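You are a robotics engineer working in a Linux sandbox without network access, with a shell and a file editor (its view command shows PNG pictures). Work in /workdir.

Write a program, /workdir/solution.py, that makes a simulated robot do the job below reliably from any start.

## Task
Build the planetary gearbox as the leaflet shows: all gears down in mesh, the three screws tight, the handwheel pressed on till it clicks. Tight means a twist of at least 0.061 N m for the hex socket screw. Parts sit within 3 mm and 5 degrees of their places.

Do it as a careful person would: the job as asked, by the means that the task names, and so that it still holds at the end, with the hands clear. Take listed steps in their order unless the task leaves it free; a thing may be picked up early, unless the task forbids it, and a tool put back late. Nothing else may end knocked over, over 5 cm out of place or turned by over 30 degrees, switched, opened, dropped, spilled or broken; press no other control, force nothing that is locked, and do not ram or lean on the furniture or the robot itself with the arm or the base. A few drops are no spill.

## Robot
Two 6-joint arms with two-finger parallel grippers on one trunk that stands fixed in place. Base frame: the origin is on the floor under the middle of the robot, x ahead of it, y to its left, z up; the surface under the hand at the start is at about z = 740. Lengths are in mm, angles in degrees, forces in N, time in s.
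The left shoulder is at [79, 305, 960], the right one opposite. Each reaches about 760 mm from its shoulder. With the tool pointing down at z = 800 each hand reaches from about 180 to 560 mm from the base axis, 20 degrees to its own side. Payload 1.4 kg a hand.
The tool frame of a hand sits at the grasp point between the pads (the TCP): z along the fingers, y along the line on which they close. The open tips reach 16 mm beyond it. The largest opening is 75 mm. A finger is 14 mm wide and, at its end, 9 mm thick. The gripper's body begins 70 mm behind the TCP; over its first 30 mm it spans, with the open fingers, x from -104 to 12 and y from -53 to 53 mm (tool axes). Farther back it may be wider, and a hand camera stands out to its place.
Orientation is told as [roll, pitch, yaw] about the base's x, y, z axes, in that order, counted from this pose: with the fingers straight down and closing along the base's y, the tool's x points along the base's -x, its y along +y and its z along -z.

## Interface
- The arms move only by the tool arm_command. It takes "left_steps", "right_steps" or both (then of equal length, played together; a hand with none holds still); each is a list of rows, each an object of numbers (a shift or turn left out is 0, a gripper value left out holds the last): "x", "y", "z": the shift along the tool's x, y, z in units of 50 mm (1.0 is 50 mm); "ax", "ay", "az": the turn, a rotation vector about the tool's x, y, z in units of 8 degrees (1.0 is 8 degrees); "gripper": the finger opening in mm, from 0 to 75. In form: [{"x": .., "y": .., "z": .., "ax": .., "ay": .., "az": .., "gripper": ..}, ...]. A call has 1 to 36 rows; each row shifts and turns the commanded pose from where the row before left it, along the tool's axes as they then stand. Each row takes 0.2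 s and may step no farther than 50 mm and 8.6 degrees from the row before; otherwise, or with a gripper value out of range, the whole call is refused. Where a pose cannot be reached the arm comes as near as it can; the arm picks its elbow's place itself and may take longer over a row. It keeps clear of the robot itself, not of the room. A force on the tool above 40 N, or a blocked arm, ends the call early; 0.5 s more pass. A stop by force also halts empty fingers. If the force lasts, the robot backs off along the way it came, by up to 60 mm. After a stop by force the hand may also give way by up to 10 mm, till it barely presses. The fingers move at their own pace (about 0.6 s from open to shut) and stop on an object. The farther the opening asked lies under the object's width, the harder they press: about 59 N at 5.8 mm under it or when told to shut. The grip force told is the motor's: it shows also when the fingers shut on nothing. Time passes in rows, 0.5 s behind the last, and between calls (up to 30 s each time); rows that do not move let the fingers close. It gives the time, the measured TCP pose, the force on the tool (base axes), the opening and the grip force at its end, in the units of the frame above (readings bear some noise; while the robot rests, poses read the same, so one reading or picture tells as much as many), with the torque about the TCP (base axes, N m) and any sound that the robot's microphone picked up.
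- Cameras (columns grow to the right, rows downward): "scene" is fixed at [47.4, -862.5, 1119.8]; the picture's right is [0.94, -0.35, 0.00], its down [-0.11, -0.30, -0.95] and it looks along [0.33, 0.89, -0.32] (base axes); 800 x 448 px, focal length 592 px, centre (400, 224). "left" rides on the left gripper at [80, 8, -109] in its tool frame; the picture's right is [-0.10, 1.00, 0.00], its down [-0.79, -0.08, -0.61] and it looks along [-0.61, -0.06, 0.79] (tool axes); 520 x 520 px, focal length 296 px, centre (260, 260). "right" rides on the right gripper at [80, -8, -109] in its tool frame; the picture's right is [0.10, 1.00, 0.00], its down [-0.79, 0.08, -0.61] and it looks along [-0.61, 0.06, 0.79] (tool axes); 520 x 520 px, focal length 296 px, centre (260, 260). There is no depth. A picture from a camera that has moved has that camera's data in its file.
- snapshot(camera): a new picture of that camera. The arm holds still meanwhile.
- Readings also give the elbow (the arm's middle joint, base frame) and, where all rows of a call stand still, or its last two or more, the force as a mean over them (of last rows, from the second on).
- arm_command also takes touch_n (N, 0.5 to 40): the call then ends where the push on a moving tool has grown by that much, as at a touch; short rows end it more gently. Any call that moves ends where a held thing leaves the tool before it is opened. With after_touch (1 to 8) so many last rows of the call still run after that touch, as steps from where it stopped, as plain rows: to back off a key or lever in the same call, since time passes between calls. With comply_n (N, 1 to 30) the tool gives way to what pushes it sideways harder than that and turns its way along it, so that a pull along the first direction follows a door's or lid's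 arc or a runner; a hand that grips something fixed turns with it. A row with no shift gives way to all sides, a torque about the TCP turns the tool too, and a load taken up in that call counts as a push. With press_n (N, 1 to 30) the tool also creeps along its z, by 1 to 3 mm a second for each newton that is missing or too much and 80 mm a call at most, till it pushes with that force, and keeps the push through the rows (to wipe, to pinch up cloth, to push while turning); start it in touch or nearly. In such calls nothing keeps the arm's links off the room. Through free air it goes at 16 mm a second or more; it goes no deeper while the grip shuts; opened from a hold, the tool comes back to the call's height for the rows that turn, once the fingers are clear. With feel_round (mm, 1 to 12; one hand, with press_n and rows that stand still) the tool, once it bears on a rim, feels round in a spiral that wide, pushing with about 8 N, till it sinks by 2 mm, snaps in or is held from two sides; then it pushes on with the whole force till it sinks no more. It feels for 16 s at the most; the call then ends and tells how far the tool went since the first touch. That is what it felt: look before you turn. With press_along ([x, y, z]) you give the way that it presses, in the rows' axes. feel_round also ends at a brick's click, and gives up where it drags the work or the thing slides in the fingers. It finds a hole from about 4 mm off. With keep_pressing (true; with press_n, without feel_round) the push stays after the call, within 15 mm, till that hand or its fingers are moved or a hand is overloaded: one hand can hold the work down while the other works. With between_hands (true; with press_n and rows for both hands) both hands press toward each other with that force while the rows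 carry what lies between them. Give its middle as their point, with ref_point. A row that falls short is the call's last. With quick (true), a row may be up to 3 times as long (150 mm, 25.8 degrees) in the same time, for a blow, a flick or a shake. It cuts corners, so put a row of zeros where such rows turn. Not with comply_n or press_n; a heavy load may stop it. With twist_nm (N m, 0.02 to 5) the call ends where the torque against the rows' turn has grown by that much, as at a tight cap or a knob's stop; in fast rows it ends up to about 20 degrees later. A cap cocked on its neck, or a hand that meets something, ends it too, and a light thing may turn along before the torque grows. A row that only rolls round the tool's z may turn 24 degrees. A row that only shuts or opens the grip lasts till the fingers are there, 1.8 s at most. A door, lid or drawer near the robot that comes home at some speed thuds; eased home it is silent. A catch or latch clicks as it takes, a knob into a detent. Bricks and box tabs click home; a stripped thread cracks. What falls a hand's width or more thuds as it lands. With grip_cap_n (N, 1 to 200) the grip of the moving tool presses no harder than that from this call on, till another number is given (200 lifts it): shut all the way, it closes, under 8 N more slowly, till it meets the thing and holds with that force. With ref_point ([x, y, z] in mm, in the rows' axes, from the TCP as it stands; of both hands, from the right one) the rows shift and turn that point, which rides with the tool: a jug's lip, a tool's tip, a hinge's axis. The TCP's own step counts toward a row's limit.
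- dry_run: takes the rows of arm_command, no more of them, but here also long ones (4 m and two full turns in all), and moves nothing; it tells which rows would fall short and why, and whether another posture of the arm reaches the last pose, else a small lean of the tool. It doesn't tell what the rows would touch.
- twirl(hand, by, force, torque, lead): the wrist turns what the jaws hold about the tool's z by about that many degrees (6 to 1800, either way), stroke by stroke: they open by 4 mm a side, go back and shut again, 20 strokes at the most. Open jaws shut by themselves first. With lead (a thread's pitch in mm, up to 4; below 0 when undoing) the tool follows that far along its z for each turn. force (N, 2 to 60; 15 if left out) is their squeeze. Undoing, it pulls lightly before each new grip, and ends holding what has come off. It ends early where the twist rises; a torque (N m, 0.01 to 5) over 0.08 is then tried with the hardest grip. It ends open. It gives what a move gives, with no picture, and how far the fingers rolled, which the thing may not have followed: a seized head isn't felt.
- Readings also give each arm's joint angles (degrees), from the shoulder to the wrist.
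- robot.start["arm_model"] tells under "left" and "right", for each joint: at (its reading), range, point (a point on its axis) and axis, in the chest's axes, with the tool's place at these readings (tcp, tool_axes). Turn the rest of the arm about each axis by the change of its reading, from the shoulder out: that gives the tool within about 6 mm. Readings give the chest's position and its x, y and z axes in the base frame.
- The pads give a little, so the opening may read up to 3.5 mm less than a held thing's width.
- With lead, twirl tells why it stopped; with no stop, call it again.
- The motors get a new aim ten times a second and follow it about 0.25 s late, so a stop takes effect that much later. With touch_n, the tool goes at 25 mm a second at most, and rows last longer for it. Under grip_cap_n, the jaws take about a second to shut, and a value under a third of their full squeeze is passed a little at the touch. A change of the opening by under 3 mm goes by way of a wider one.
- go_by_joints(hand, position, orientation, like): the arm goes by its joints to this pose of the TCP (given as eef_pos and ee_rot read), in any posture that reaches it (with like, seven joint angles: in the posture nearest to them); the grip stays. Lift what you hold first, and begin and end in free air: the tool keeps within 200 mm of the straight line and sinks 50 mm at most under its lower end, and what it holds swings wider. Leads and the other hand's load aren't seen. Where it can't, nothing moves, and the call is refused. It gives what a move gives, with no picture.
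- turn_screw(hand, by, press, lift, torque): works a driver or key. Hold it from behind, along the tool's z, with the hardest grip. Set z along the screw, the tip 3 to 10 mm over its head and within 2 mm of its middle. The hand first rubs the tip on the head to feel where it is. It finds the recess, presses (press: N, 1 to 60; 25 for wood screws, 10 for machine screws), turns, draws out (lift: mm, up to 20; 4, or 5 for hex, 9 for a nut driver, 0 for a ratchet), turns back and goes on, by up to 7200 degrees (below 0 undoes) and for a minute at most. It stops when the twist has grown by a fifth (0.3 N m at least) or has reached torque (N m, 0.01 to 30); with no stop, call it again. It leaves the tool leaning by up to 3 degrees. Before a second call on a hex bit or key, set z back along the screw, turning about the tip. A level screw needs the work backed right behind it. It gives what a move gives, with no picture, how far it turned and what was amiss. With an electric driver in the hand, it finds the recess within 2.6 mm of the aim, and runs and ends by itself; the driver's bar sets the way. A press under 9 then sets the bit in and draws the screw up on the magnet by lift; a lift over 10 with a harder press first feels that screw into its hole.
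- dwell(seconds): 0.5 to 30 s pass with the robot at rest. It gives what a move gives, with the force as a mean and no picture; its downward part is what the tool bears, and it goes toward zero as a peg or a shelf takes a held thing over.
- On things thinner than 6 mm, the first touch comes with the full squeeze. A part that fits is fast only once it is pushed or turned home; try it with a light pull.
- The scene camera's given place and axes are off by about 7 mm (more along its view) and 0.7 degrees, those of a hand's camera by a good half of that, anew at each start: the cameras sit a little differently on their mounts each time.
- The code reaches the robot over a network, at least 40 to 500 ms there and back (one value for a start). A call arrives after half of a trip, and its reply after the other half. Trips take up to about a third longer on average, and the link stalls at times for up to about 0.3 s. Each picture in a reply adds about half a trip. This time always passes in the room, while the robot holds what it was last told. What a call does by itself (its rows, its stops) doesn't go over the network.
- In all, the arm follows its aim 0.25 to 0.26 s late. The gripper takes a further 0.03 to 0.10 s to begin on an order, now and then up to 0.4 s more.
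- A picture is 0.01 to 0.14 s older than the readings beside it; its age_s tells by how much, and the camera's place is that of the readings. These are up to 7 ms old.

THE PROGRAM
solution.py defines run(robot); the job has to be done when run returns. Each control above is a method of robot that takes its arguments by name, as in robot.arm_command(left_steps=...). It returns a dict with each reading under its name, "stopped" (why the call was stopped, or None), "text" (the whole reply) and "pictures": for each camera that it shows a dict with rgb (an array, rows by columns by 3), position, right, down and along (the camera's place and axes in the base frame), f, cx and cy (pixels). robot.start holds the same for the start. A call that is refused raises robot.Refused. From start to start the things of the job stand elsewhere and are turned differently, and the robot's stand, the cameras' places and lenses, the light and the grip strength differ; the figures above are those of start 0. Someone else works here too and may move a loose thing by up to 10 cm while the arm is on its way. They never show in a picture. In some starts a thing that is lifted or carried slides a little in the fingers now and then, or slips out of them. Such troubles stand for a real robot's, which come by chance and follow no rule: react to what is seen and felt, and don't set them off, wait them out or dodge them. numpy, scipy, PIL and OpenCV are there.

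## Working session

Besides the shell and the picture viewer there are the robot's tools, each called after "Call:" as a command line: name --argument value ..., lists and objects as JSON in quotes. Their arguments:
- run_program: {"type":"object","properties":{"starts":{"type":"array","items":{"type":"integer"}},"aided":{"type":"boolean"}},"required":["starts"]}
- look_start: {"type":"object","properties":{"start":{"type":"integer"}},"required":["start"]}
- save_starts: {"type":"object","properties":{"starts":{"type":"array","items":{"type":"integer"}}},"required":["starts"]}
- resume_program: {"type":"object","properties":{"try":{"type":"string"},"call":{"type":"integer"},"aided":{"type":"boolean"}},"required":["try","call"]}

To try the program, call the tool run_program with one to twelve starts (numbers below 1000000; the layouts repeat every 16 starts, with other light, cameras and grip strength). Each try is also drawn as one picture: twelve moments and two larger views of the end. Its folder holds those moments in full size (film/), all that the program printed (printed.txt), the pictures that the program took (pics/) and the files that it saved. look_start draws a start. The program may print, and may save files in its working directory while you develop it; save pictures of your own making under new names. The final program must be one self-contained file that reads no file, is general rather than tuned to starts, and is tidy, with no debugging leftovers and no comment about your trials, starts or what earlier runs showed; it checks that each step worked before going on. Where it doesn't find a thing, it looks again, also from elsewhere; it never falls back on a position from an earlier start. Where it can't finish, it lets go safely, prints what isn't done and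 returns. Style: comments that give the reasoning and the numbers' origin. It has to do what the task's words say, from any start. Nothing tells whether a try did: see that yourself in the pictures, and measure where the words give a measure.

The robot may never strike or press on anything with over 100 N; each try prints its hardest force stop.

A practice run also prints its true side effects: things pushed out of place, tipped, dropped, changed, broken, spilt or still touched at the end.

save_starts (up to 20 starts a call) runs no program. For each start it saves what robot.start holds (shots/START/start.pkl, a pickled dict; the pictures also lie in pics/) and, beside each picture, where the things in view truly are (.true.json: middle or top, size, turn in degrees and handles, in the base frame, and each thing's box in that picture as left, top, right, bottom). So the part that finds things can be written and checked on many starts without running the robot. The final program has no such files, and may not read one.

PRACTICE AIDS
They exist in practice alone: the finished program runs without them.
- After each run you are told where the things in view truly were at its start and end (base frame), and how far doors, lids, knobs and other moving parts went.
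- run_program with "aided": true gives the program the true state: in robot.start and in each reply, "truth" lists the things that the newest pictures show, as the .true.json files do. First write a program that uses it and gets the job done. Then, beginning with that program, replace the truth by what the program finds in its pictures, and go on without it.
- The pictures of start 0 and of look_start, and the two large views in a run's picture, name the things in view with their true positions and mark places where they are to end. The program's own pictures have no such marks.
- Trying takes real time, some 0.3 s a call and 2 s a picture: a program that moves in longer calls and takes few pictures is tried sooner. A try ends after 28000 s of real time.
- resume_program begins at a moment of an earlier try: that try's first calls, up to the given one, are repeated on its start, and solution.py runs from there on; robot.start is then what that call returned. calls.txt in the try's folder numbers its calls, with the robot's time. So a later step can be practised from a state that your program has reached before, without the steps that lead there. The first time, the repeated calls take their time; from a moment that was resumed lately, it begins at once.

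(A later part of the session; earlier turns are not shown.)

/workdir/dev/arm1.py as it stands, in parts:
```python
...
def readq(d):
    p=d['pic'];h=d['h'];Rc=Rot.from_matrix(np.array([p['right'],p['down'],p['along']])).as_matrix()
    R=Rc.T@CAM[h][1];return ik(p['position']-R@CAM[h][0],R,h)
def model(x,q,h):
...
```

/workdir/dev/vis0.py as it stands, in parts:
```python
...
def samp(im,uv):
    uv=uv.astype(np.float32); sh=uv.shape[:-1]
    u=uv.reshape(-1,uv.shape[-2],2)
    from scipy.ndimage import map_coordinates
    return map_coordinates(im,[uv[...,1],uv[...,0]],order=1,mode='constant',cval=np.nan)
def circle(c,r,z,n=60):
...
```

```bash
cd /workdir
mkdir -p src; cat > src/10_head.py <<'E'
"""Build the planetary gearbox with two soft arms and their hand cameras."""
import cv2
import numpy as np
from scipy.ndimage import map_coordinates
from scipy.optimize import least_squares
from scipy.spatial.transform import Rotation

TABLE = 740.0                   # height of the bench, from the robot's description
UP = np.array([0.0, 0.0, 1.0])
TIP = 16.0                      # the fingertips lie this far beyond the TCP


class Trouble(Exception):
    """A step did not work; the text says which."""


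# ---------------------------------------------------------------- geometry

def rx(degrees):
    c, s = np.cos(np.radians(degrees)), np.sin(np.radians(degrees))
    return np.array([[1, 0, 0], [0, c, -s], [0, s, c]])


def ry(degrees):
    c, s = np.cos(np.radians(degrees)), np.sin(np.radians(degrees))
    return np.array([[c, 0, s], [0, 1, 0], [-s, 0, c]])


def rz(degrees):
    c, s = np.cos(np.radians(degrees)), np.sin(np.radians(degrees))
    return np.array([[c, -s, 0], [s, c, 0], [0, 0, 1]])


def turn(vector):
    """Rotation matrix of a rotation vector in degrees."""
    return cv2.Rodrigues(np.radians(np.asarray(vector, float)))[0]


def turn_vector(matrix):
    return Rotation.from_matrix(matrix).as_rotvec(degrees=True)


DOWN = np.diag([-1.0, 1.0, -1.0])       # tool axes at roll = pitch = yaw = 0


def tool_axes(yaw, lean=0.0):
    """Tool axes with a level closing line; a lean above 0 points the fingers away from the camera."""
    return rz(yaw) @ ry(-lean) @ DOWN


def wrap(angle, period=360.0):
    return (angle + period / 2) % period - period / 2


def heading(vector):
    return np.degrees(np.arctan2(vector[1], vector[0]))


def polar(radius, angle, z=0.0):
    angle = np.radians(angle)
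    return np.stack(np.broadcast_arrays(radius * np.cos(angle), radius * np.sin(angle), z), -1)


def circle(radius, z=0.0, count=48):
    return polar(radius, np.arange(count) * 360.0 / count, z)


def flat(vector):
    """Length of the level part of a vector."""
    return float(np.hypot(vector[0], vector[1]))


def slant(axes):
    """Degrees by which a part's own z is off the vertical."""
    return float(np.degrees(np.arccos(np.clip(axes[2, 2], -1, 1))))


class Pose:
    """Place and axes (columns) of a tool, a camera or a part."""

    def __init__(self, place, axes=np.eye(3)):
        self.p = np.array(place, float)
        self.R = np.array(axes, float)

    def __matmul__(self, other):
        return Pose(self.at(other.p), self.R @ other.R)

    def at(self, points):
        return np.asarray(points, float) @ self.R.T + self.p

    def inverse(self):
        return Pose(-self.R.T @ self.p, self.R.T)

    def moved(self, shift, rotation=(0, 0, 0)):
        """Shifted, and turned about its own origin; both along the outer axes."""
        return Pose(self.p + shift, turn(rotation) @ self.R)

    @property
    def yaw(self):
        return heading(self.R[:, 0])


# -------------------------------------------------------------- kinematics
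# Link lengths taken from robot.start["arm_model"]; they give the read pose within 0.2 mm.
SHOULDER_OUT, UPPER_ARM, FOREARM, FOREARM_SIDE, WRIST = 20.2, 264.0, 245.0, 60.0, 73.8
TCP_FROM_WRIST = np.array([44.1, 0.0, 166.6])
# The joints' ranges; the elbow is kept from stretching fully, where it has no hold on the reach.
LOWEST = np.array([-148.0, -88.0, 24.0, -88.0, 2.0, -118.0])
HIGHEST = np.array([173.0, 118.0, 175.0, 88.0, 178.0, 118.0])


def shoulder(side):
    """Where the first axis passes the shoulder's height; side is 1 for right, -1 for left."""
    return np.array([60.0, -300.0 * side, 960.0])


def forward(q, side):
    R = rz(side * q[0])
    p = shoulder(side) + R @ [SHOULDER_OUT, 0, 0]
    for angle, link in ((q[1], [0, 0, UPPER_ARM]), (q[2], [-FOREARM_SIDE, 0, FOREARM]), (q[3], [0, 0, WRIST])):
        R = R @ ry(angle)
        p = p + R @ link
    R = R @ rx(side * (q[4] - 90)) @ rz(side * q[5])
    return Pose(p + R @ TCP_FROM_WRIST, R)


def inverse(pose, side):
    """Elbow-up joint angles for a tool pose, or None beyond reach."""
    wrist = pose.p - pose.R @ TCP_FROM_WRIST - shoulder(side)
    swing = heading(wrist)
    wrist, rest = rz(-swing) @ wrist, rz(-swing) @ pose.R
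    pitch = np.degrees(np.arctan2(rest[0, 2], rest[2, 2])) % 360
    rest = ry(-pitch) @ rest
    sway = np.degrees(np.arctan2(-rest[1, 2], rest[2, 2]))
    roll = heading((rx(-sway) @ rest)[:, 0])
    x, _, z = wrist - [SHOULDER_OUT, 0, 0] - ry(pitch) @ [0, 0, WRIST]
    forearm = np.hypot(FOREARM, FOREARM_SIDE)
    cosine = (x * x + z * z - UPPER_ARM ** 2 - forearm ** 2) / (2 * UPPER_ARM * forearm)
    if abs(cosine) > 1:
        return None
    bend = np.arccos(cosine)
    upper = np.degrees(np.arctan2(x, z) - np.arctan2(forearm * np.sin(bend), UPPER_ARM + forearm * cosine))
    elbow = np.degrees(bend + np.arctan2(FOREARM_SIDE, FOREARM))
    return np.array([side * swing, upper, elbow, pitch - upper - elbow, 90 + side * sway, side * roll])


def leeway(q):
    """Degrees left to the nearest end of a joint's range."""
    return -90.0 if q is None else float(min(np.min(q - LOWEST), np.min(HIGHEST - q)))

E
cat > src/20_view.py <<'E'

# ---------------------------------------------------------------- pictures

def camera_mount(side):
    """The hand camera in the tool frame as the description gives it (axes: right, down, along)."""
    axes = np.array([[0.0975 * side, 0.9952, 0.0], [-0.787, 0.077 * side, -0.612], [-0.6092, 0.0597 * side, 0.7908]])
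    return Pose([80.0, -8.0 * side, -109.0], Rotation.from_matrix(axes.T).as_matrix())


# A finger's outline as its camera sees it: x, distance from the pad's face, z (measured in pictures).
FINGER_OUTLINE = np.array([[-20.61, 0.15, -1.23], [-4.64, 0.0, 15.72], [5.51, 0.09, 16.0],
                           [6.07, 2.66, 16.86], [6.18, 7.56, -10.99], [6.49, 10.21, -18.13]])
FINGER_ROOT = np.array([[7.0, 25.0, -53.0], [7.0, 0.0, -66.0], [-100.0, 0.0, -66.0], [-62.0, 0.0, -38.0]])
BODY_EDGE = np.array([[9.0, -66.0, -54.0], [9.0, 66.0, -54.0], [25.0, 50.0, -125.0], [25.0, -50.0, -125.0]])


def blur(image, sigma):
    return cv2.GaussianBlur(image, (0, 0), sigma)


def ramp(value, low, high):
    """0 at low, 1 at high, straight in between."""
    return np.clip((value - low) / (high - low), 0, 1)


def sample(image, pixels):
    return map_coordinates(image, [pixels[..., 1], pixels[..., 0]], order=1, mode="constant", cval=np.nan)


def edge_search(image, pixels, normals, reach):
    """The steepest rise in brightness along each normal: where it is, and how steep."""
    steps = np.arange(-reach - 1, reach + 1.01, 0.5)
    profile = sample(image, pixels[:, None] + normals[:, None] * steps[:, None])
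    rise = profile[:, 2:] - profile[:, :-2]
    outside = np.isnan(rise).any(1)
    rise, steps = np.nan_to_num(rise), steps[1:-1]
    best = np.clip(np.argmax(rise, 1), 1, len(steps) - 2)
    a, b, c = (rise[np.arange(len(best)), best + k] for k in (-1, 0, 1))
    offset = steps[best] + 0.5 * np.clip(0.5 * (a - c) / np.minimum(a - 2 * b + c, -1e-6), -1, 1)
    return pixels + normals * offset[:, None], np.where(outside, 0, b)


def peak(scores):
    """Column, row (with fractions) and height of the highest score."""
    row, column = np.unravel_index(np.argmax(scores[1:-1, 1:-1]), scores[1:-1, 1:-1].shape)
    row, column = row + 1, column + 1

    def vertex(a, b, c):
        return float(np.clip(0.5 * (a - c) / min(a - 2 * b + c, -1e-9), -1, 1))
    return (column + vertex(*scores[row, column - 1:column + 2]),
            row + vertex(*scores[row - 1:row + 2, column]), float(scores[row, column]))


class View:
    """A hand camera's picture. Its pose comes from the joint readings and the hand's calibration."""

    def __init__(self, hand, picture):
        self.hand = hand
        self.rgb = picture["rgb"].astype(np.float32)
        self.size = np.array(self.rgb.shape[1::-1])
        self.focal = picture["f"]
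        self.centre = np.array([picture["cx"], picture["cy"]]) - 0.5        # pixel centres count from 0
        axes = Rotation.from_matrix(np.array([picture[key] for key in ("right", "down", "along")]).T)
        told = Pose(picture["position"], axes.as_matrix())
        self.q = inverse(told @ camera_mount(hand.side).inverse(), hand.side)
        self.opening = hand.opening
        self.update()

    def update(self):
        """Take over the hand's present calibration."""
        self.tool = self.hand.true_pose(self.q)
        self.camera = self.tool @ self.hand.mount
        self.free = np.ones(self.rgb.shape[:2], np.uint8)
        self.blank(self.free, self.tool.at(BODY_EDGE))
        for sign in (1, -1):
            finger = (np.vstack([FINGER_OUTLINE, FINGER_ROOT]) + [0, self.opening / 2, 0]) * [1, sign, 1]
            self.blank(self.free, self.tool.at(finger[:6]))
            self.blank(self.free, self.tool.at(finger[[0, 4, 5, 6, 7, 8, 9]]))
        self.free = cv2.erode(self.free, np.ones((5, 5), np.uint8))

    def project(self, points, camera=None):
        camera = camera or self.camera
        local = (np.asarray(points, float) - camera.p) @ camera.R
        return local[..., :2] / np.maximum(local[..., 2:], 1.0) * self.focal + self.centre

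    def locate(self, pixels, z):
        """Where the rays through these pixels meet the level plane at height z."""
        offsets = (np.asarray(pixels, float) - self.centre) / self.focal
        rays = np.concatenate([offsets, np.ones_like(offsets[..., :1])], -1) @ self.camera.R.T
        return self.camera.p + rays * ((z - self.camera.p[2]) / np.minimum(rays[..., 2:], -1e-3))

    def scale(self, point):
        """Pixels per mm at a point."""
        return self.focal / max((point - self.camera.p) @ self.camera.R[:, 2], 1.0)

    def blank(self, mask, points):
        """Clear the mask behind the convex hull of the points."""
        pixels = np.clip(self.project(points), -4000, 4000)
        cv2.fillConvexPoly(mask, cv2.convexHull(np.rint(pixels).astype(np.int32)), 0)

    def free_of(self, solids):
        """The part of the picture that neither the gripper nor one of these convex solids hides."""
        mask = self.free.copy()
        for points in solids:
            self.blank(mask, points)
        return mask

    def shows(self, points, mask=None):
        mask = self.free if mask is None else mask
        return np.nan_to_num(sample(mask.astype(np.float32), self.project(np.atleast_2d(points)))) > 0.99

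    def from_above(self, image, pose, half, step):
        """The picture as it falls on the x-y plane of a pose; columns go along x, rows along y."""
        ticks = np.arange(-round(half / step), round(half / step) + 1) * step
        x, y = np.meshgrid(ticks, ticks)
        pixels = self.project(pose.at(np.dstack([x, y, 0 * x]))).astype(np.float32)
        return cv2.remap(image, pixels[..., 0], pixels[..., 1], cv2.INTER_LINEAR)

    def find_pattern(self, image, pose, pattern, reach, step):
        """Best place, within reach of a pose and in its plane, for a pattern sampled at this step."""
        patch = self.from_above(image, pose, len(pattern) // 2 * step + reach, step)
        scores = cv2.matchTemplate(patch, pattern, cv2.TM_CCOEFF_NORMED)
        column, row, score = peak(np.nan_to_num(scores))
        middle = (len(scores) - 1) / 2
        return pose.at([(column - middle) * step, (row - middle) * step, 0]), score


def ring_pattern(levels, half, step, soft=0.5):
    """Concentric rings: levels is a list of (outer radius, brightness), from the inside out."""
    ticks = np.arange(-round(half / step), round(half / step) + 1) * step
    radius = np.hypot(*np.meshgrid(ticks, ticks))
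    pattern = np.full(radius.shape, float(levels[0][1]))
    for (edge, inner), (_, outer) in zip(levels, levels[1:]):
        pattern += (outer - inner) * ramp(radius, edge - soft / 2, edge + soft / 2)
    return pattern.astype(np.float32)


# ---------------------------------------------------------------- the base
# Measured in pictures: a disc of 132 x 10 mm with a bevelled edge, three hollow posts 30 mm from
# its middle that end 28 mm above the bench. The base's own frame lies on the bench, x through a post.
DISC_RADIUS, DISC_TOP, POST_CIRCLE, POST_TOP = 66.0, 10.0, 30.0, 28.0
POST_ANGLES = (0.0, 120.0, 240.0)
DISC_RIMS = np.vstack([circle(65.9, 0, 120), circle(65.9, 9.2, 120), circle(65.1, DISC_TOP, 120)])
POST_PATTERN = ring_pattern([(2.1, 0.3), (3.4, 1), (99, 0)], 4.35, 0.15)


def outline(view, pose, points):
    """The points on the outline of a convex part, their pixels, and the outward normals there."""
    pixels = view.project(pose.at(points))
    order = cv2.convexHull(pixels.astype(np.float32), returnPoints=False)[:, 0]
    pixels = pixels[order]
    along = np.roll(pixels, -1, 0) - pixels
    along /= np.maximum(np.linalg.norm(along, axis=1, keepdims=True), 1e-9)
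    along += np.roll(along, 1, 0)
    normals = along[:, ::-1] * [1, -1] / np.maximum(np.linalg.norm(along, axis=1, keepdims=True), 1e-9)
    return points[order], pixels, normals * np.sign(np.sum(normals * (pixels - pixels.mean(0))))


def post_tops(view, base, mask):
    """The bright rings on top of the posts that show: (point on the base, pixel) each."""
    grey = view.rgb[..., :2].mean(2)
    found = []
    for angle in POST_ANGLES:
        top = polar(POST_CIRCLE, angle, POST_TOP)
        if view.shows(base.at(top + circle(4.0, 0, 8)), mask).all():
            place, score = view.find_pattern(grey, base @ Pose(top), POST_PATTERN, 1.8, 0.15)
            if score > 0.45:
                found.append((top, view.project(place)))
    return found


def base_yaw(view, base, mask):
    """The turn of the base at which three bright rings lie where its posts should end."""
    step = 0.5
    patch = view.from_above(view.rgb[..., :2].mean(2), base @ Pose([0, 0, POST_TOP]), 40, step)
    pattern = ring_pattern([(2.1, 0.3), (3.4, 1), (99, 0)], 4.5, step)
    scores = cv2.dilate(cv2.matchTemplate(patch, pattern - pattern.mean(), cv2.TM_CCORR), np.ones((3, 3)))
    angles = np.arange(0, 360.0, 0.5)
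    tops = polar(POST_CIRCLE, angles, POST_TOP)
    along = sample(scores, tops[:, :2] / step + (len(scores) - 1) / 2) * view.shows(base.at(tops), mask)
    return angles[np.argmax(blur(along.reshape(3, -1).sum(0)[None], 2))]


def fit_base(view, base, hidden=(), doubt=4.0, tilt_doubt=0.3, posts=True, find_yaw=False):
    """The base's pose in this view, from its dark rim against the wood and from its posts.

    doubt is how far off (mm) the given pose may be. None when the picture does not bear it out.
    """
    mask = cv2.erode(view.free_of(hidden), np.ones((5, 5), np.uint8))
    red = blur(view.rgb[..., 0], 0.6)
    warmth = blur(view.rgb[..., 0] - view.rgb[..., 2], 1.2)
    reach, reaches = doubt * view.scale(base.p), [2, 2]
    while reaches[0] < reach:
        reaches.insert(0, reaches[0] * 1.8)
    guess, tops = base, []
    for count, reach in enumerate(reaches):
        points, pixels, normals = outline(view, base, DISC_RIMS)
        edges, rise = edge_search(warmth if reach > 4 else red, pixels, normals, reach)
        open_view = view.shows(base.at(points), mask) & (rise > 0)
        if open_view.sum() < 25:
            return None
        good = open_view & (rise > 0.3 * np.median(rise[open_view]))
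        if posts and count == len(reaches) - 1:
            if find_yaw:
                base = guess = base @ Pose([0, 0, 0], rz(base_yaw(view, base, mask)))
                return fit_base(view, base, hidden, 0, tilt_doubt)
            tops = post_tops(view, base, mask)

        def misfit(x):
            pose = base.moved(x[:3], x[3:])
            rim = np.sum((view.project(pose.at(points[good])) - edges[good]) * normals[good], 1)
            marks = [2 * (view.project(pose.at(top)) - pixel) for top, pixel in tops]
            turned = turn_vector(pose.R @ guess.R.T)[2]
            return np.concatenate([rim, *marks, pose.R[:2, 2] * 57.3 / tilt_doubt * reach / 4, [turned * 0.1]])
        fit = least_squares(misfit, np.zeros(6), loss="soft_l1" if reach < 3 else "cauchy", f_scale=reach / 10)
        base = base.moved(fit.x[:3], fit.x[3:])
    close = np.abs(fit.fun[:good.sum()]) < 0.6
    if close.sum() < max(22, 0.55 * open_view.sum()):
        return None
    base.rim_points, base.posts_seen = int(close.sum()), len(tops)
    return base


def spot_base(view, near=None):
    """Middle of the grey disc in a view, and how well it stands out from the wood."""
    red, blue = view.rgb[..., 0] + 8, view.rgb[..., 2] + 8
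    grey = (blue > 0.82 * red) & (red < 1.1 * np.percentile(red, 75))
    signs = np.where(grey, 1.0, -1.0).astype(np.float32) * view.free
    if near is None:
        near, reach = view.locate(view.centre - [0, 90], TABLE), 260
    else:
        reach = 50
    plane, step = Pose([near[0], near[1], TABLE + DISC_TOP]), 3.0
    pattern = ring_pattern([(60, 1), (71, 0), (86, -1.5), (999, 0)], 87, step)
    scores = cv2.matchTemplate(view.from_above(signs, plane, 87 + reach, step), pattern, cv2.TM_CCORR)
    column, row, score = peak(scores / np.abs(pattern).sum())
    middle = (len(scores) - 1) / 2
    return Pose(plane.at([(column - middle) * step, (row - middle) * step, -DISC_TOP])), score


# ------------------------------------------------------------- calibration

def finger_points(opening):
    """Points along both fingers' outlines in the tool frame, and the outline's direction at each."""
    points, directions = [], []
    for sign in (1, -1):
        corners = (FINGER_OUTLINE + [0, opening / 2, 0]) * [1, sign, 1]
        for start, end, count in zip(corners, corners[1:], (10, 6, 2, 10, 6)):
            shares = np.linspace(0.2, 0.8, count) if count > 2 else np.array([0.4, 0.6])
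            points.append(start + shares[:, None] * (end - start))
            directions.append(np.tile(sign * (end - start), (count, 1)))
    return np.vstack(points), np.vstack(directions)


def finger_edges(views):
    """Where the open fingers' outlines lie in these views of one hand: points, pixels and normals.

    The fingers keep their place in the picture while the bench goes by, so the median picture shows
    them dark on an even ground.
    """
    view = views[0]
    image = blur(np.median([v.rgb[..., 0] for v in views], 0).astype(np.float32), 0.7)
    points, directions = finger_points(np.mean([v.opening for v in views]))
    mount = camera_mount(view.hand.side)
    along = view.project(points + 0.01 * directions, mount) - view.project(points, mount)
    normals = along[:, ::-1] * [1, -1] / np.linalg.norm(along, axis=1, keepdims=True)
    coarse = blur(np.log(image + 10), 2)
    ticks = np.arange(-14, 14.1, 2)                 # the mounts differ by up to about 10 mm
    shifts = np.stack(np.meshgrid(ticks, ticks, ticks), -1).reshape(-1, 3)
    pixels = view.project(points - shifts[:, None], mount)
    contrast = np.mean(sample(coarse, pixels + 2.5 * normals) - sample(coarse, pixels - 2.5 * normals), 1)
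    shift = shifts[np.nanargmax(contrast)]
    for reach in (5, 3, 2):
        edges, rise = edge_search(image, view.project(points - shift, mount), normals, reach)
        good = rise > 0.3 * np.median(rise)
        shift = least_squares(lambda x: np.sum((view.project(points - x, mount) - edges) * normals, 1)[good],
                              shift, loss="soft_l1", f_scale=0.3).x
    return points[good], edges[good], normals[good]


def calibrate(hands, base):
    """Fit each arm's joint offsets and camera mount, and the base's place, to all that was seen.

    The expected spreads: joint readings 1.5 degrees, mounts 4 mm and 0.3 degrees (from the
    description); play in the joints leaves 1 mm and 0.2 degrees in each sighting of the base.
    """
    spread = np.array([1.5] * 6 + [4.0] * 3 + [0.3] * 3)

    def unpack(x):
        for k, hand in enumerate(hands):
            own = x[3 + 12 * k:15 + 12 * k]
            hand.offsets, hand.mount = own[:6], camera_mount(hand.side).moved(own[6:9], own[9:])
        return base.moved([x[0], x[1], 0], [0, 0, x[2]])

    def misfit(x):
        moved = unpack(x)
        parts = [x[:3] / 100, x[3:] / np.tile(spread, len(hands))]
        for hand in hands:
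            view, (points, edges, normals) = hand.fingers
            parts.append(np.sum((view.project(points, hand.mount) - edges) * normals, 1) / 0.5)
            for q, seen in hand.sightings:
                pose = hand.true_pose(q) @ hand.mount @ seen
                error = turn_vector(pose.R @ rz(-wrap(pose.yaw - moved.yaw, 120) + pose.yaw - moved.yaw).T
                                    @ moved.R.T)
                weight = min(1.0, 200 / np.linalg.norm(seen.p))
                parts += [(pose.p - moved.p) * weight, error / 0.2 * weight]
        return np.concatenate(parts)
    fit = least_squares(misfit, np.zeros(3 + 12 * len(hands)), loss="soft_l1", f_scale=1.5)
    return unpack(fit.x)

E
cat > src/40_hand.py <<'E'

# ---------------------------------------------------------------- the arms
# Friction makes each joint stop short of its command (degrees, measured from the readings).
TRAIL_DOWN = np.array([0.0, 0.85, 0.25, -0.25, 0.0, 0.0])       # on a straight way down
SWING_FRICTION = 0.3            # of the first joint, either way
SWING_PLAY = 0.17               # its gear's play to either side, which the readings do not show
STIFFNESS = 0.38                # N for each mm that the command lies below what the tool touches


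class Hand:
    """One arm. Poses given to and by it are true ones: the readings, corrected by the calibration."""

    def __init__(self, robot, name):
        self.robot, self.name = robot, name
        self.side = 1 if name == "right" else -1
        self.offsets, self.mount = np.zeros(6), camera_mount(self.side)
        self.fingers, self.sightings = None, []
        self.q, self.play = None, 0.0
        self.read(robot.start)
        self.aim = self.q.copy()            # the commanded joint angles
        self.aim_known = True

    def read(self, reply):
        self.reply = reply
        axes = Rotation.from_euler("xyz", reply[self.name + "_ee_rot"], degrees=True).as_matrix() @ DOWN
        q = inverse(Pose(reply[self.name + "_eef_pos"], axes), self.side)
        if q is None:
            q = np.delete(reply[self.name + "_joint angles"], 2)
        if self.q is not None:
            self.play = np.clip(self.play + q[0] - self.q[0], -SWING_PLAY, SWING_PLAY)
        self.q = q
        self.opening = reply[self.name + "_opening"]
        self.force = np.array(reply[self.name + "_force"])
        return reply

    def true_pose(self, q):
        return forward(q + self.offsets, self.side)

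    @property
    def pose(self):
        return self.true_pose(self.q)

    def joints(self, pose):
        """The readings at which the tool truly has this pose, or None."""
        q = inverse(pose, self.side)
        return None if q is None else q - self.offsets

    def outward(self, place):
        """The yaw at which the camera lies between this place and the arm's first axis."""
        return heading(place - shoulder(self.side))

    def look(self):
        return View(self, self.robot.snapshot(camera=self.name)["pictures"][self.name])

    def send(self, aims, grip=None, **options):
        """Command these joint angles one row each, in as many calls as it takes."""
        for first in range(0, len(aims), 36):
            rows, last = [], forward(self.aim, self.side)
            for aim in aims[first:first + 36]:
                pose = forward(aim, self.side)
                shift, turned = last.R.T @ (pose.p - last.p) / 50, turn_vector(last.R.T @ pose.R) / 8
                rows.append(dict(zip(("x", "y", "z", "ax", "ay", "az"), map(float, [*shift, *turned]))))
                if grip is not None:
                    rows[-1]["gripper"] = float(grip)
                last, self.aim = pose, np.array(aim)
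            reply = self.read(self.robot.arm_command(**{self.name + "_steps": rows}, **options))
            if reply["stopped"] or "short" in reply["text"] or "press_n" in options:
                self.lose_aim()
                break
        return reply

    def lose_aim(self):
        """The robot has set its commanded pose itself, to somewhere near the present one."""
        self.aim, self.aim_known = self.q.copy(), False

    def reset_aim(self):
        """Make the commanded pose a known one again; only in free air."""
        if self.aim_known:
            return
        pose = forward(self.q, self.side)
        angles = Rotation.from_matrix(pose.R @ DOWN).as_euler("xyz", degrees=True)
        try:
            self.aim = self.q.copy()
            self.read(self.robot.go_by_joints(hand=self.name, position=pose.p.tolist(), orientation=angles.tolist(),
                                              like=np.insert(self.q, 2, 0).tolist()))
            self.aim_known = True
        except self.robot.Refused:
            pass

    def rows_to(self, start, goal, step):
        """Joint angles on the way from one set to another, at most step mm and 8 degrees apart."""
        a, b = forward(start, self.side), forward(goal, self.side)
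        way = [forward(start + (goal - start) * share, self.side) for share in np.linspace(0, 1, 9)]
        length = 8 * max(np.linalg.norm(u.p - v.p) for u, v in zip(way, way[1:]))
        angle = 8 * max(np.linalg.norm(turn_vector(u.R.T @ v.R)) for u, v in zip(way, way[1:]))
        count = int(np.ceil(max(length / step, angle / 8, 1)))
        aims = []
        for share in np.arange(1, count + 1) / count:
            q = start + (goal - start) * share
            pose = forward(q, self.side)
            # Joint space never leaves the reach; short ways are made straight, long ones level.
            straight = a.p + (b.p - a.p) * share
            place = straight if flat(b.p - a.p) < 60 else np.append(pose.p[:2], straight[2])
            better = inverse(Pose(place, pose.R), self.side)
            aims.append(better if leeway(better) > 0 else q)
        return aims

    def go(self, *poses, step=30.0, grip=None, rest=1):
        """Move through these poses; friction leaves the tool up to about 8 mm short."""
        aims = [self.aim]
        for pose in poses:
            goal = self.joints(pose)
            if leeway(goal) < -2:
                raise Trouble("a place is out of reach")
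            aims += self.rows_to(aims[-1], np.clip(goal, LOWEST, HIGHEST), step)
        return self.send(aims[1:] + [aims[-1]] * rest, grip)

    def set_grip(self, opening, **options):
        return self.send([self.aim], opening, **options)

    def shifted(self, q, shift):
        """Joint angles that move the tool by shift, with the last two joints and the pitch kept."""
        start = self.true_pose(q).p
        ways = np.array([[1, 0, 0, 0, 0, 0], [0, 1, 0, -1, 0, 0], [0, 0, 1, -1, 0, 0]], float)
        for _ in range(4):
            here = self.true_pose(q).p
            slopes = np.array([self.true_pose(q + 0.01 * way).p - here for way in ways]).T * 100
            q = q + np.clip(np.linalg.lstsq(slopes, start + shift - here, rcond=0.02)[0], -15, 15) @ ways
        return q

    def sink(self, shift, push=0.0, step=4.0, fresh=False, grip=None, rest=1):
        """Move by a shift that leads mainly down, and there press with push (N) on what is in the way.

        Only on a steady way down is the joints' trailing the same each time, so all fine corrections
        are made on the way down. fresh tells that the last move was of another kind.
        """
        goal = self.shifted(self.q, np.asarray(shift, float))
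        aim = self.aim.copy()
        aim[1:4] = goal[1:4] + (TRAIL_DOWN if fresh else self.aim - self.q)[1:4]
        # The first joint stands still on the way down and has to be brought over its friction and play.
        swing = goal[0] - self.q[0]
        aim[0] = self.q[0]
        if abs(swing) > 0.03:
            aim[0] += swing + np.sign(swing) * (SWING_FRICTION + SWING_PLAY) - self.play
        start = np.concatenate([aim[:1], self.aim[1:]])
        aims = self.rows_to(start, aim, step)
        if push:
            aims += self.rows_to(aim, self.shifted(aim, -UP * push / STIFFNESS), step)
        return self.send(aims + aims[-1:] * rest, grip)

    def rise(self, height, step=12.0, grip=None):
        """Go straight up from where the tool stands (it ends about 8 mm lower than told)."""
        level = self.aim.copy()
        level[:4] = self.q[:4]
        aims = self.rows_to(self.aim, level, 15.0)
        return self.send(aims + self.rows_to(level, self.shifted(level, UP * height), step), grip)

E
cat > dev/build.sh <<'E'
#!/bin/bash
# build.sh [extra files...]  -> solution.py ; dev/sol.py is the importable library
cd /workdir; cat src/*.py > dev/sol.py; cat src/*.py "$@" > solution.py; python3 -m pyflakes solution.py 2>/dev/null; python3 -c "import ast;ast.parse(open('solution.py').read())"
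E
chmod +x dev/build.sh; dev/build.sh; cd dev; cat > t1.py <<'E'
from sol import *
import pickle,glob,time
np.set_printoptions(suppress=True,linewidth=200,precision=2)
class FR:
    def __init__(s,r): s.start=r
ims=[]
for f in sorted(glob.glob('/workdir/runs/006_start*/log.pkl')):
    L=pickle.load(open(f,'rb'));tb=[t for l in L for t in l['truth'] if t['name']=='gearbox base'][0]
    o=f[-10:-8]+' '
    for i,l in enumerate(L):
        h=Hand(FR(l['r']),l['h']);v=View(h,l['pic'])
        b,sc=spot_base(v);e=flat(b.p-tb['centre'])
        if sc>.45 or e<40:
            fb=fit_base(v,b,doubt=10,tilt_doubt=3,find_yaw=True)
            o+=f"[{i} {sc:.2f} e{e:.0f} "+('-' if fb is None else f"{fb.rim_points},{fb.posts_seen},y{wrap(fb.yaw-tb['yaw']-90,120):.0f},t{slant(fb.R):.1f}")+'] '
        if f[-10:-8] in('24','19') and i in(0,3,8,10):
            im=v.rgb.copy();im[v.free==0,0]+=80;ims.append(np.clip(im,0,255).astype(np.uint8)[::-1,::-1,::-1])
    print(o)
cv2.imwrite('/workdir/view/a.png',cv2.resize(np.vstack([np.hstack(ims[:4]),np.hstack(ims[4:])]),None,fx=.6,fy=.6))
E
time python3 t1.py
```

```text
16 [0 0.49 e33 51,1,y2,t5.5] [1 0.91 e18 106,3,y3,t3.2] [2 0.90 e18 108,3,y3,t3.1] [3 0.92 e18 109,3,y3,t3.1] [6 0.47 e349 -] [9 0.83 e4 76,3,y0,t3.0] [10 0.83 e4 76,3,y0,t3.0] [11 0.83 e3 77,3,y0,t2.9] 
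17 [0 0.85 e16 95,3,y1,t3.0] [1 0.93 e15 88,3,y1,t4.2] [2 0.84 e18 98,1,y4,t4.7] [3 0.79 e18 84,2,y1,t4.4] [4 0.73 e7 75,3,y1,t3.0] [5 0.73 e7 72,3,y1,t3.0] [6 0.48 e248 -] [10 0.55 e10 79,3,y1,t2.5] [11 0.67 e16 104,3,y1,t2.4] [12 0.73 e25 76,2,y2,t3.4] [13 0.72 e25 74,2,y2,t3.2] [14 0.46 e586 -] [15 0.49 e759 -] 
18 [0 0.67 e10 69,2,y2,t1.7] [1 0.88 e20 92,3,y0,t1.7] [2 0.70 e16 85,1,y3,t0.9] [3 0.56 e12 52,1,y-1,t1.8] [4 0.98 e16 118,3,y0,t2.1] [5 0.98 e17 118,3,y0,t2.1] [6 0.55 e16 51,1,y-0,t1.4] [7 0.56 e15 49,1,y0,t1.3] [8 0.45 e691 -] [9 0.40 e20 47,0,y0,t2.9] [10 0.71 e19 69,2,y-1,t2.4] [11 0.95 e19 107,3,y-1,t2.5] [12 0.82 e4 82,3,y-1,t2.1] [13 0.82 e3 82,3,y-1,t2.1] [14 0.46 e759 -] [15 0.49 e747 -] 
19 [1 0.58 e11 60,1,y4,t1.5] [2 0.81 e9 81,3,y-0,t0.3] [3 1.00 e4 111,3,y0,t0.5] [4 0.84 e8 62,1,y7,t3.5] [5 0.84 e7 66,1,y7,t3.5] [6 0.48 e539 -] [9 0.86 e12 95,2,y-0,t2.5] [10 0.79 e16 95,1,y-3,t2.6] [11 0.80 e21 78,2,y-1,t2.2] [12 0.84 e16 72,3,y0,t1.9] [13 0.84 e17 70,3,y0,t1.9] [14 0.49 e385 -] [15 0.48 e622 -] 
20 [0 0.75 e13 49,0,y-45,t8.6] [1 0.99 e15 98,3,y0,t3.9] [2 1.00 e17 -] [3 1.00 e16 96,3,y0,t3.7] [5 0.58 e329 -] [15 0.47 e541 -] 
21 [1 0.94 e11 100,2,y-0,t2.5] [2 0.95 e10 102,3,y-1,t2.5] [3 0.99 e7 114,3,y-1,t2.5] [5 0.36 e5 44,1,y-1,t1.3] [7 0.48 e399 -] [9 0.90 e2 92,3,y2,t2.9] [10 0.99 e3 112,3,y2,t2.9] [11 0.99 e5 113,3,y2,t2.9] [12 0.41 e12 36,1,y5,t2.0] [15 0.68 e431 -] 
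22 [0 0.61 e26 43,0,y-54,t11.0] [1 0.87 e7 94,3,y2,t2.3] [2 0.87 e8 96,3,y2,t2.1] [3 0.87 e7 95,3,y2,t2.0] [6 0.53 e395 -] [7 0.47 e336 -] [9 0.61 e18 66,2,y2,t0.8] [10 0.61 e18 66,2,y2,t1.0] [11 0.61 e18 66,2,y1,t0.9] 
23 [1 0.80 e11 89,2,y3,t2.3] [2 0.84 e11 89,3,y1,t1.7] [3 0.99 e4 115,3,y2,t1.6] [4 0.67 e9 55,2,y1,t2.2] [5 0.67 e9 56,2,y1,t2.1] [9 0.82 e12 91,1,y-2,t1.6] [10 0.85 e15 86,2,y-2,t1.2] [11 0.98 e14 110,3,y-2,t1.4] [12 0.70 e11 57,1,y-8,t4.4] [13 0.70 e11 57,1,y-7,t4.2] [14 0.54 e431 -] 
24 [0 0.99 e13 77,1,y5,t3.6] [1 0.71 e13 46,1,y13,t9.7] [2 0.71 e13 47,1,y13,t9.8] [3 0.72 e14 49,1,y13,t10.6] [7 0.53 e343 -] [12 0.51 e483 -] [14 0.48 e670 -] [15 0.65 e547 -] 
25 [1 0.81 e8 91,2,y-8,t1.4] [2 0.72 e14 93,1,y-6,t1.8] [3 0.72 e17 72,2,y-8,t1.5] [4 0.91 e13 105,3,y-8,t3.0] [5 0.92 e14 105,3,y-8,t3.2] [6 0.58 e43 59,2,y-8,t2.3] [7 0.58 e43 60,2,y-8,t2.3] [10 0.56 e59 71,2,y1,t5.4] [11 0.85 e62 123,3,y1,t5.8] [12 0.84 e38 104,3,y2,t5.6] [13 0.83 e38 97,3,y1,t5.5] [14 0.54 e745 -] [15 0.53 e742 -] 
27 [1 0.54 e10 67,0,y-0,t2.3] [2 0.54 e19 55,1,y5,t1.2] [3 0.87 e20 91,3,y-2,t2.4] [4 1.00 e20 110,3,y-2,t2.1] [5 1.00 e21 110,3,y-1,t2.1] [6 0.47 e575 -] [9 0.75 e11 83,2,y-2,t1.9] [10 0.67 e13 80,1,y-6,t3.1] [11 0.75 e15 72,2,y-3,t1.5] [12 0.96 e7 102,3,y-2,t2.7] [13 0.96 e6 103,3,y-2,t2.6] 
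28 [0 0.47 e462 -] [2 0.45 e11 52,0,y5,t1.9] [3 0.84 e10 87,3,y-0,t1.4] [4 1.00 e11 106,3,y-0,t0.9] [5 1.00 e12 105,3,y-0,t1.0] [6 0.49 e573 -] [7 0.48 e377 -] [9 0.87 e6 88,3,y-0,t0.8] [10 0.67 e3 70,2,y1,t1.4] [11 0.48 e4 48,1,y-1,t1.1] [12 1.00 e11 110,3,y0,t0.2] [13 1.00 e11 106,3,y1,t0.3] [15 0.58 e602 -] 
real	0m43.063s
user	0m41.057s
sys	0m0.598s
```

View /workdir/view/a.png

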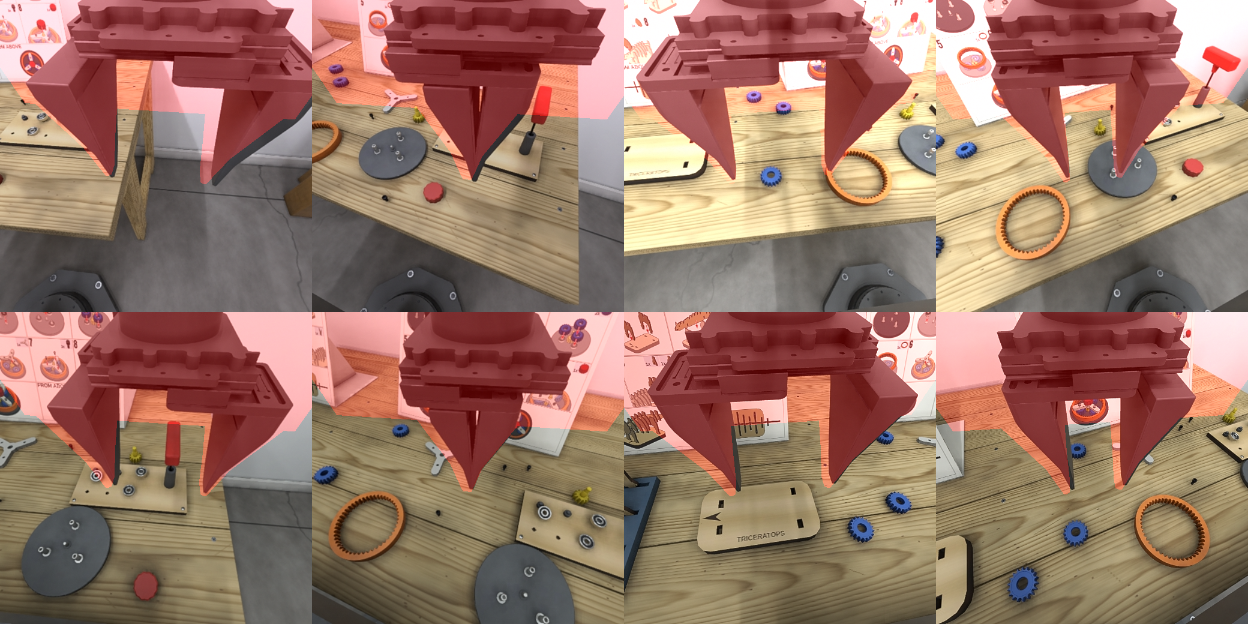

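```bash
cd /workdir && ls && cat dev/build.sh && wc -l src/* && cat src/10_head.py
```

```text
dev
pics
runs
shots
solution.py
src
start0
view
#!/bin/bash
# build.sh [extra files...]  -> solution.py ; dev/sol.py is the importable library
cd /workdir; cat src/*.py > dev/sol.py; cat src/*.py "$@" > solution.py; python3 -m pyflakes solution.py 2>/dev/null; python3 -c "import ast;ast.parse(open('solution.py').read())"
  150 src/10_head.py
  310 src/20_view.py
  157 src/40_hand.py
  617 total
"""Build the planetary gearbox with two soft arms and their hand cameras."""
import cv2
import numpy as np
from scipy.ndimage import map_coordinates
from scipy.optimize import least_squares
from scipy.spatial.transform import Rotation

TABLE = 740.0                   # height of the bench, from the robot's description
UP = np.array([0.0, 0.0, 1.0])
TIP = 16.0                      # the fingertips lie this far beyond the TCP


class Trouble(Exception):
    """A step did not work; the text says which."""


# ---------------------------------------------------------------- geometry

def rx(degrees):
    c, s = np.cos(np.radians(degrees)), np.sin(np.radians(degrees))
    return np.array([[1, 0, 0], [0, c, -s], [0, s, c]])


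def ry(degrees):
    c, s = np.cos(np.radians(degrees)), np.sin(np.radians(degrees))
    return np.array([[c, 0, s], [0, 1, 0], [-s, 0, c]])


def rz(degrees):
    c, s = np.cos(np.radians(degrees)), np.sin(np.radians(degrees))
    return np.array([[c, -s, 0], [s, c, 0], [0, 0, 1]])


def turn(vector):
    """Rotation matrix of a rotation vector in degrees."""
    return cv2.Rodrigues(np.radians(np.asarray(vector, float)))[0]


def turn_vector(matrix):
    return Rotation.from_matrix(matrix).as_rotvec(degrees=True)


DOWN = np.diag([-1.0, 1.0, -1.0])       # tool axes at roll = pitch = yaw = 0


def tool_axes(yaw, lean=0.0):
    """Tool axes with a level closing line; a lean above 0 points the fingers away from the camera."""
    return rz(yaw) @ ry(-lean) @ DOWN


def wrap(angle, period=360.0):
    return (angle + period / 2) % period - period / 2


def heading(vector):
    return np.degrees(np.arctan2(vector[1], vector[0]))


def polar(radius, angle, z=0.0):
    angle = np.radians(angle)
    return np.stack(np.broadcast_arrays(radius * np.cos(angle), radius * np.sin(angle), z), -1)


def circle(radius, z=0.0, count=48):
    return polar(radius, np.arange(count) * 360.0 / count, z)


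def flat(vector):
    """Length of the level part of a vector."""
    return float(np.hypot(vector[0], vector[1]))


def slant(axes):
    """Degrees by which a part's own z is off the vertical."""
    return float(np.degrees(np.arccos(np.clip(axes[2, 2], -1, 1))))


class Pose:
    """Place and axes (columns) of a tool, a camera or a part."""

    def __init__(self, place, axes=np.eye(3)):
        self.p = np.array(place, float)
        self.R = np.array(axes, float)

    def __matmul__(self, other):
        return Pose(self.at(other.p), self.R @ other.R)

    def at(self, points):
        return np.asarray(points, float) @ self.R.T + self.p

    def inverse(self):
        return Pose(-self.R.T @ self.p, self.R.T)

    def moved(self, shift, rotation=(0, 0, 0)):
        """Shifted, and turned about its own origin; both along the outer axes."""
        return Pose(self.p + shift, turn(rotation) @ self.R)

    @property
    def yaw(self):
        return heading(self.R[:, 0])


# -------------------------------------------------------------- kinematics
# Link lengths taken from robot.start["arm_model"]; they give the read pose within 0.2 mm.
SHOULDER_OUT, UPPER_ARM, FOREARM, FOREARM_SIDE, WRIST = 20.2, 264.0, 245.0, 60.0, 73.8
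TCP_FROM_WRIST = np.array([44.1, 0.0, 166.6])
# The joints' ranges; the elbow is kept from stretching fully, where it has no hold on the reach.
LOWEST = np.array([-148.0, -88.0, 24.0, -88.0, 2.0, -118.0])
HIGHEST = np.array([173.0, 118.0, 175.0, 88.0, 178.0, 118.0])


def shoulder(side):
    """Where the first axis passes the shoulder's height; side is 1 for right, -1 for left."""
    return np.array([60.0, -300.0 * side, 960.0])


def forward(q, side):
    R = rz(side * q[0])
    p = shoulder(side) + R @ [SHOULDER_OUT, 0, 0]
    for angle, link in ((q[1], [0, 0, UPPER_ARM]), (q[2], [-FOREARM_SIDE, 0, FOREARM]), (q[3], [0, 0, WRIST])):
        R = R @ ry(angle)
        p = p + R @ link
    R = R @ rx(side * (q[4] - 90)) @ rz(side * q[5])
    return Pose(p + R @ TCP_FROM_WRIST, R)


def inverse(pose, side):
    """Elbow-up joint angles for a tool pose, or None beyond reach."""
    wrist = pose.p - pose.R @ TCP_FROM_WRIST - shoulder(side)
    swing = heading(wrist)
    wrist, rest = rz(-swing) @ wrist, rz(-swing) @ pose.R
    pitch = np.degrees(np.arctan2(rest[0, 2], rest[2, 2])) % 360
    rest = ry(-pitch) @ rest
    sway = np.degrees(np.arctan2(-rest[1, 2], rest[2, 2]))
    roll = heading((rx(-sway) @ rest)[:, 0])
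    x, _, z = wrist - [SHOULDER_OUT, 0, 0] - ry(pitch) @ [0, 0, WRIST]
    forearm = np.hypot(FOREARM, FOREARM_SIDE)
    cosine = (x * x + z * z - UPPER_ARM ** 2 - forearm ** 2) / (2 * UPPER_ARM * forearm)
    if abs(cosine) > 1:
        return None
    bend = np.arccos(cosine)
    upper = np.degrees(np.arctan2(x, z) - np.arctan2(forearm * np.sin(bend), UPPER_ARM + forearm * cosine))
    elbow = np.degrees(bend + np.arctan2(FOREARM_SIDE, FOREARM))
    return np.array([side * swing, upper, elbow, pitch - upper - elbow, 90 + side * sway, side * roll])


def leeway(q):
    """Degrees left to the nearest end of a joint's range."""
    return -90.0 if q is None else float(min(np.min(q - LOWEST), np.min(HIGHEST - q)))
```

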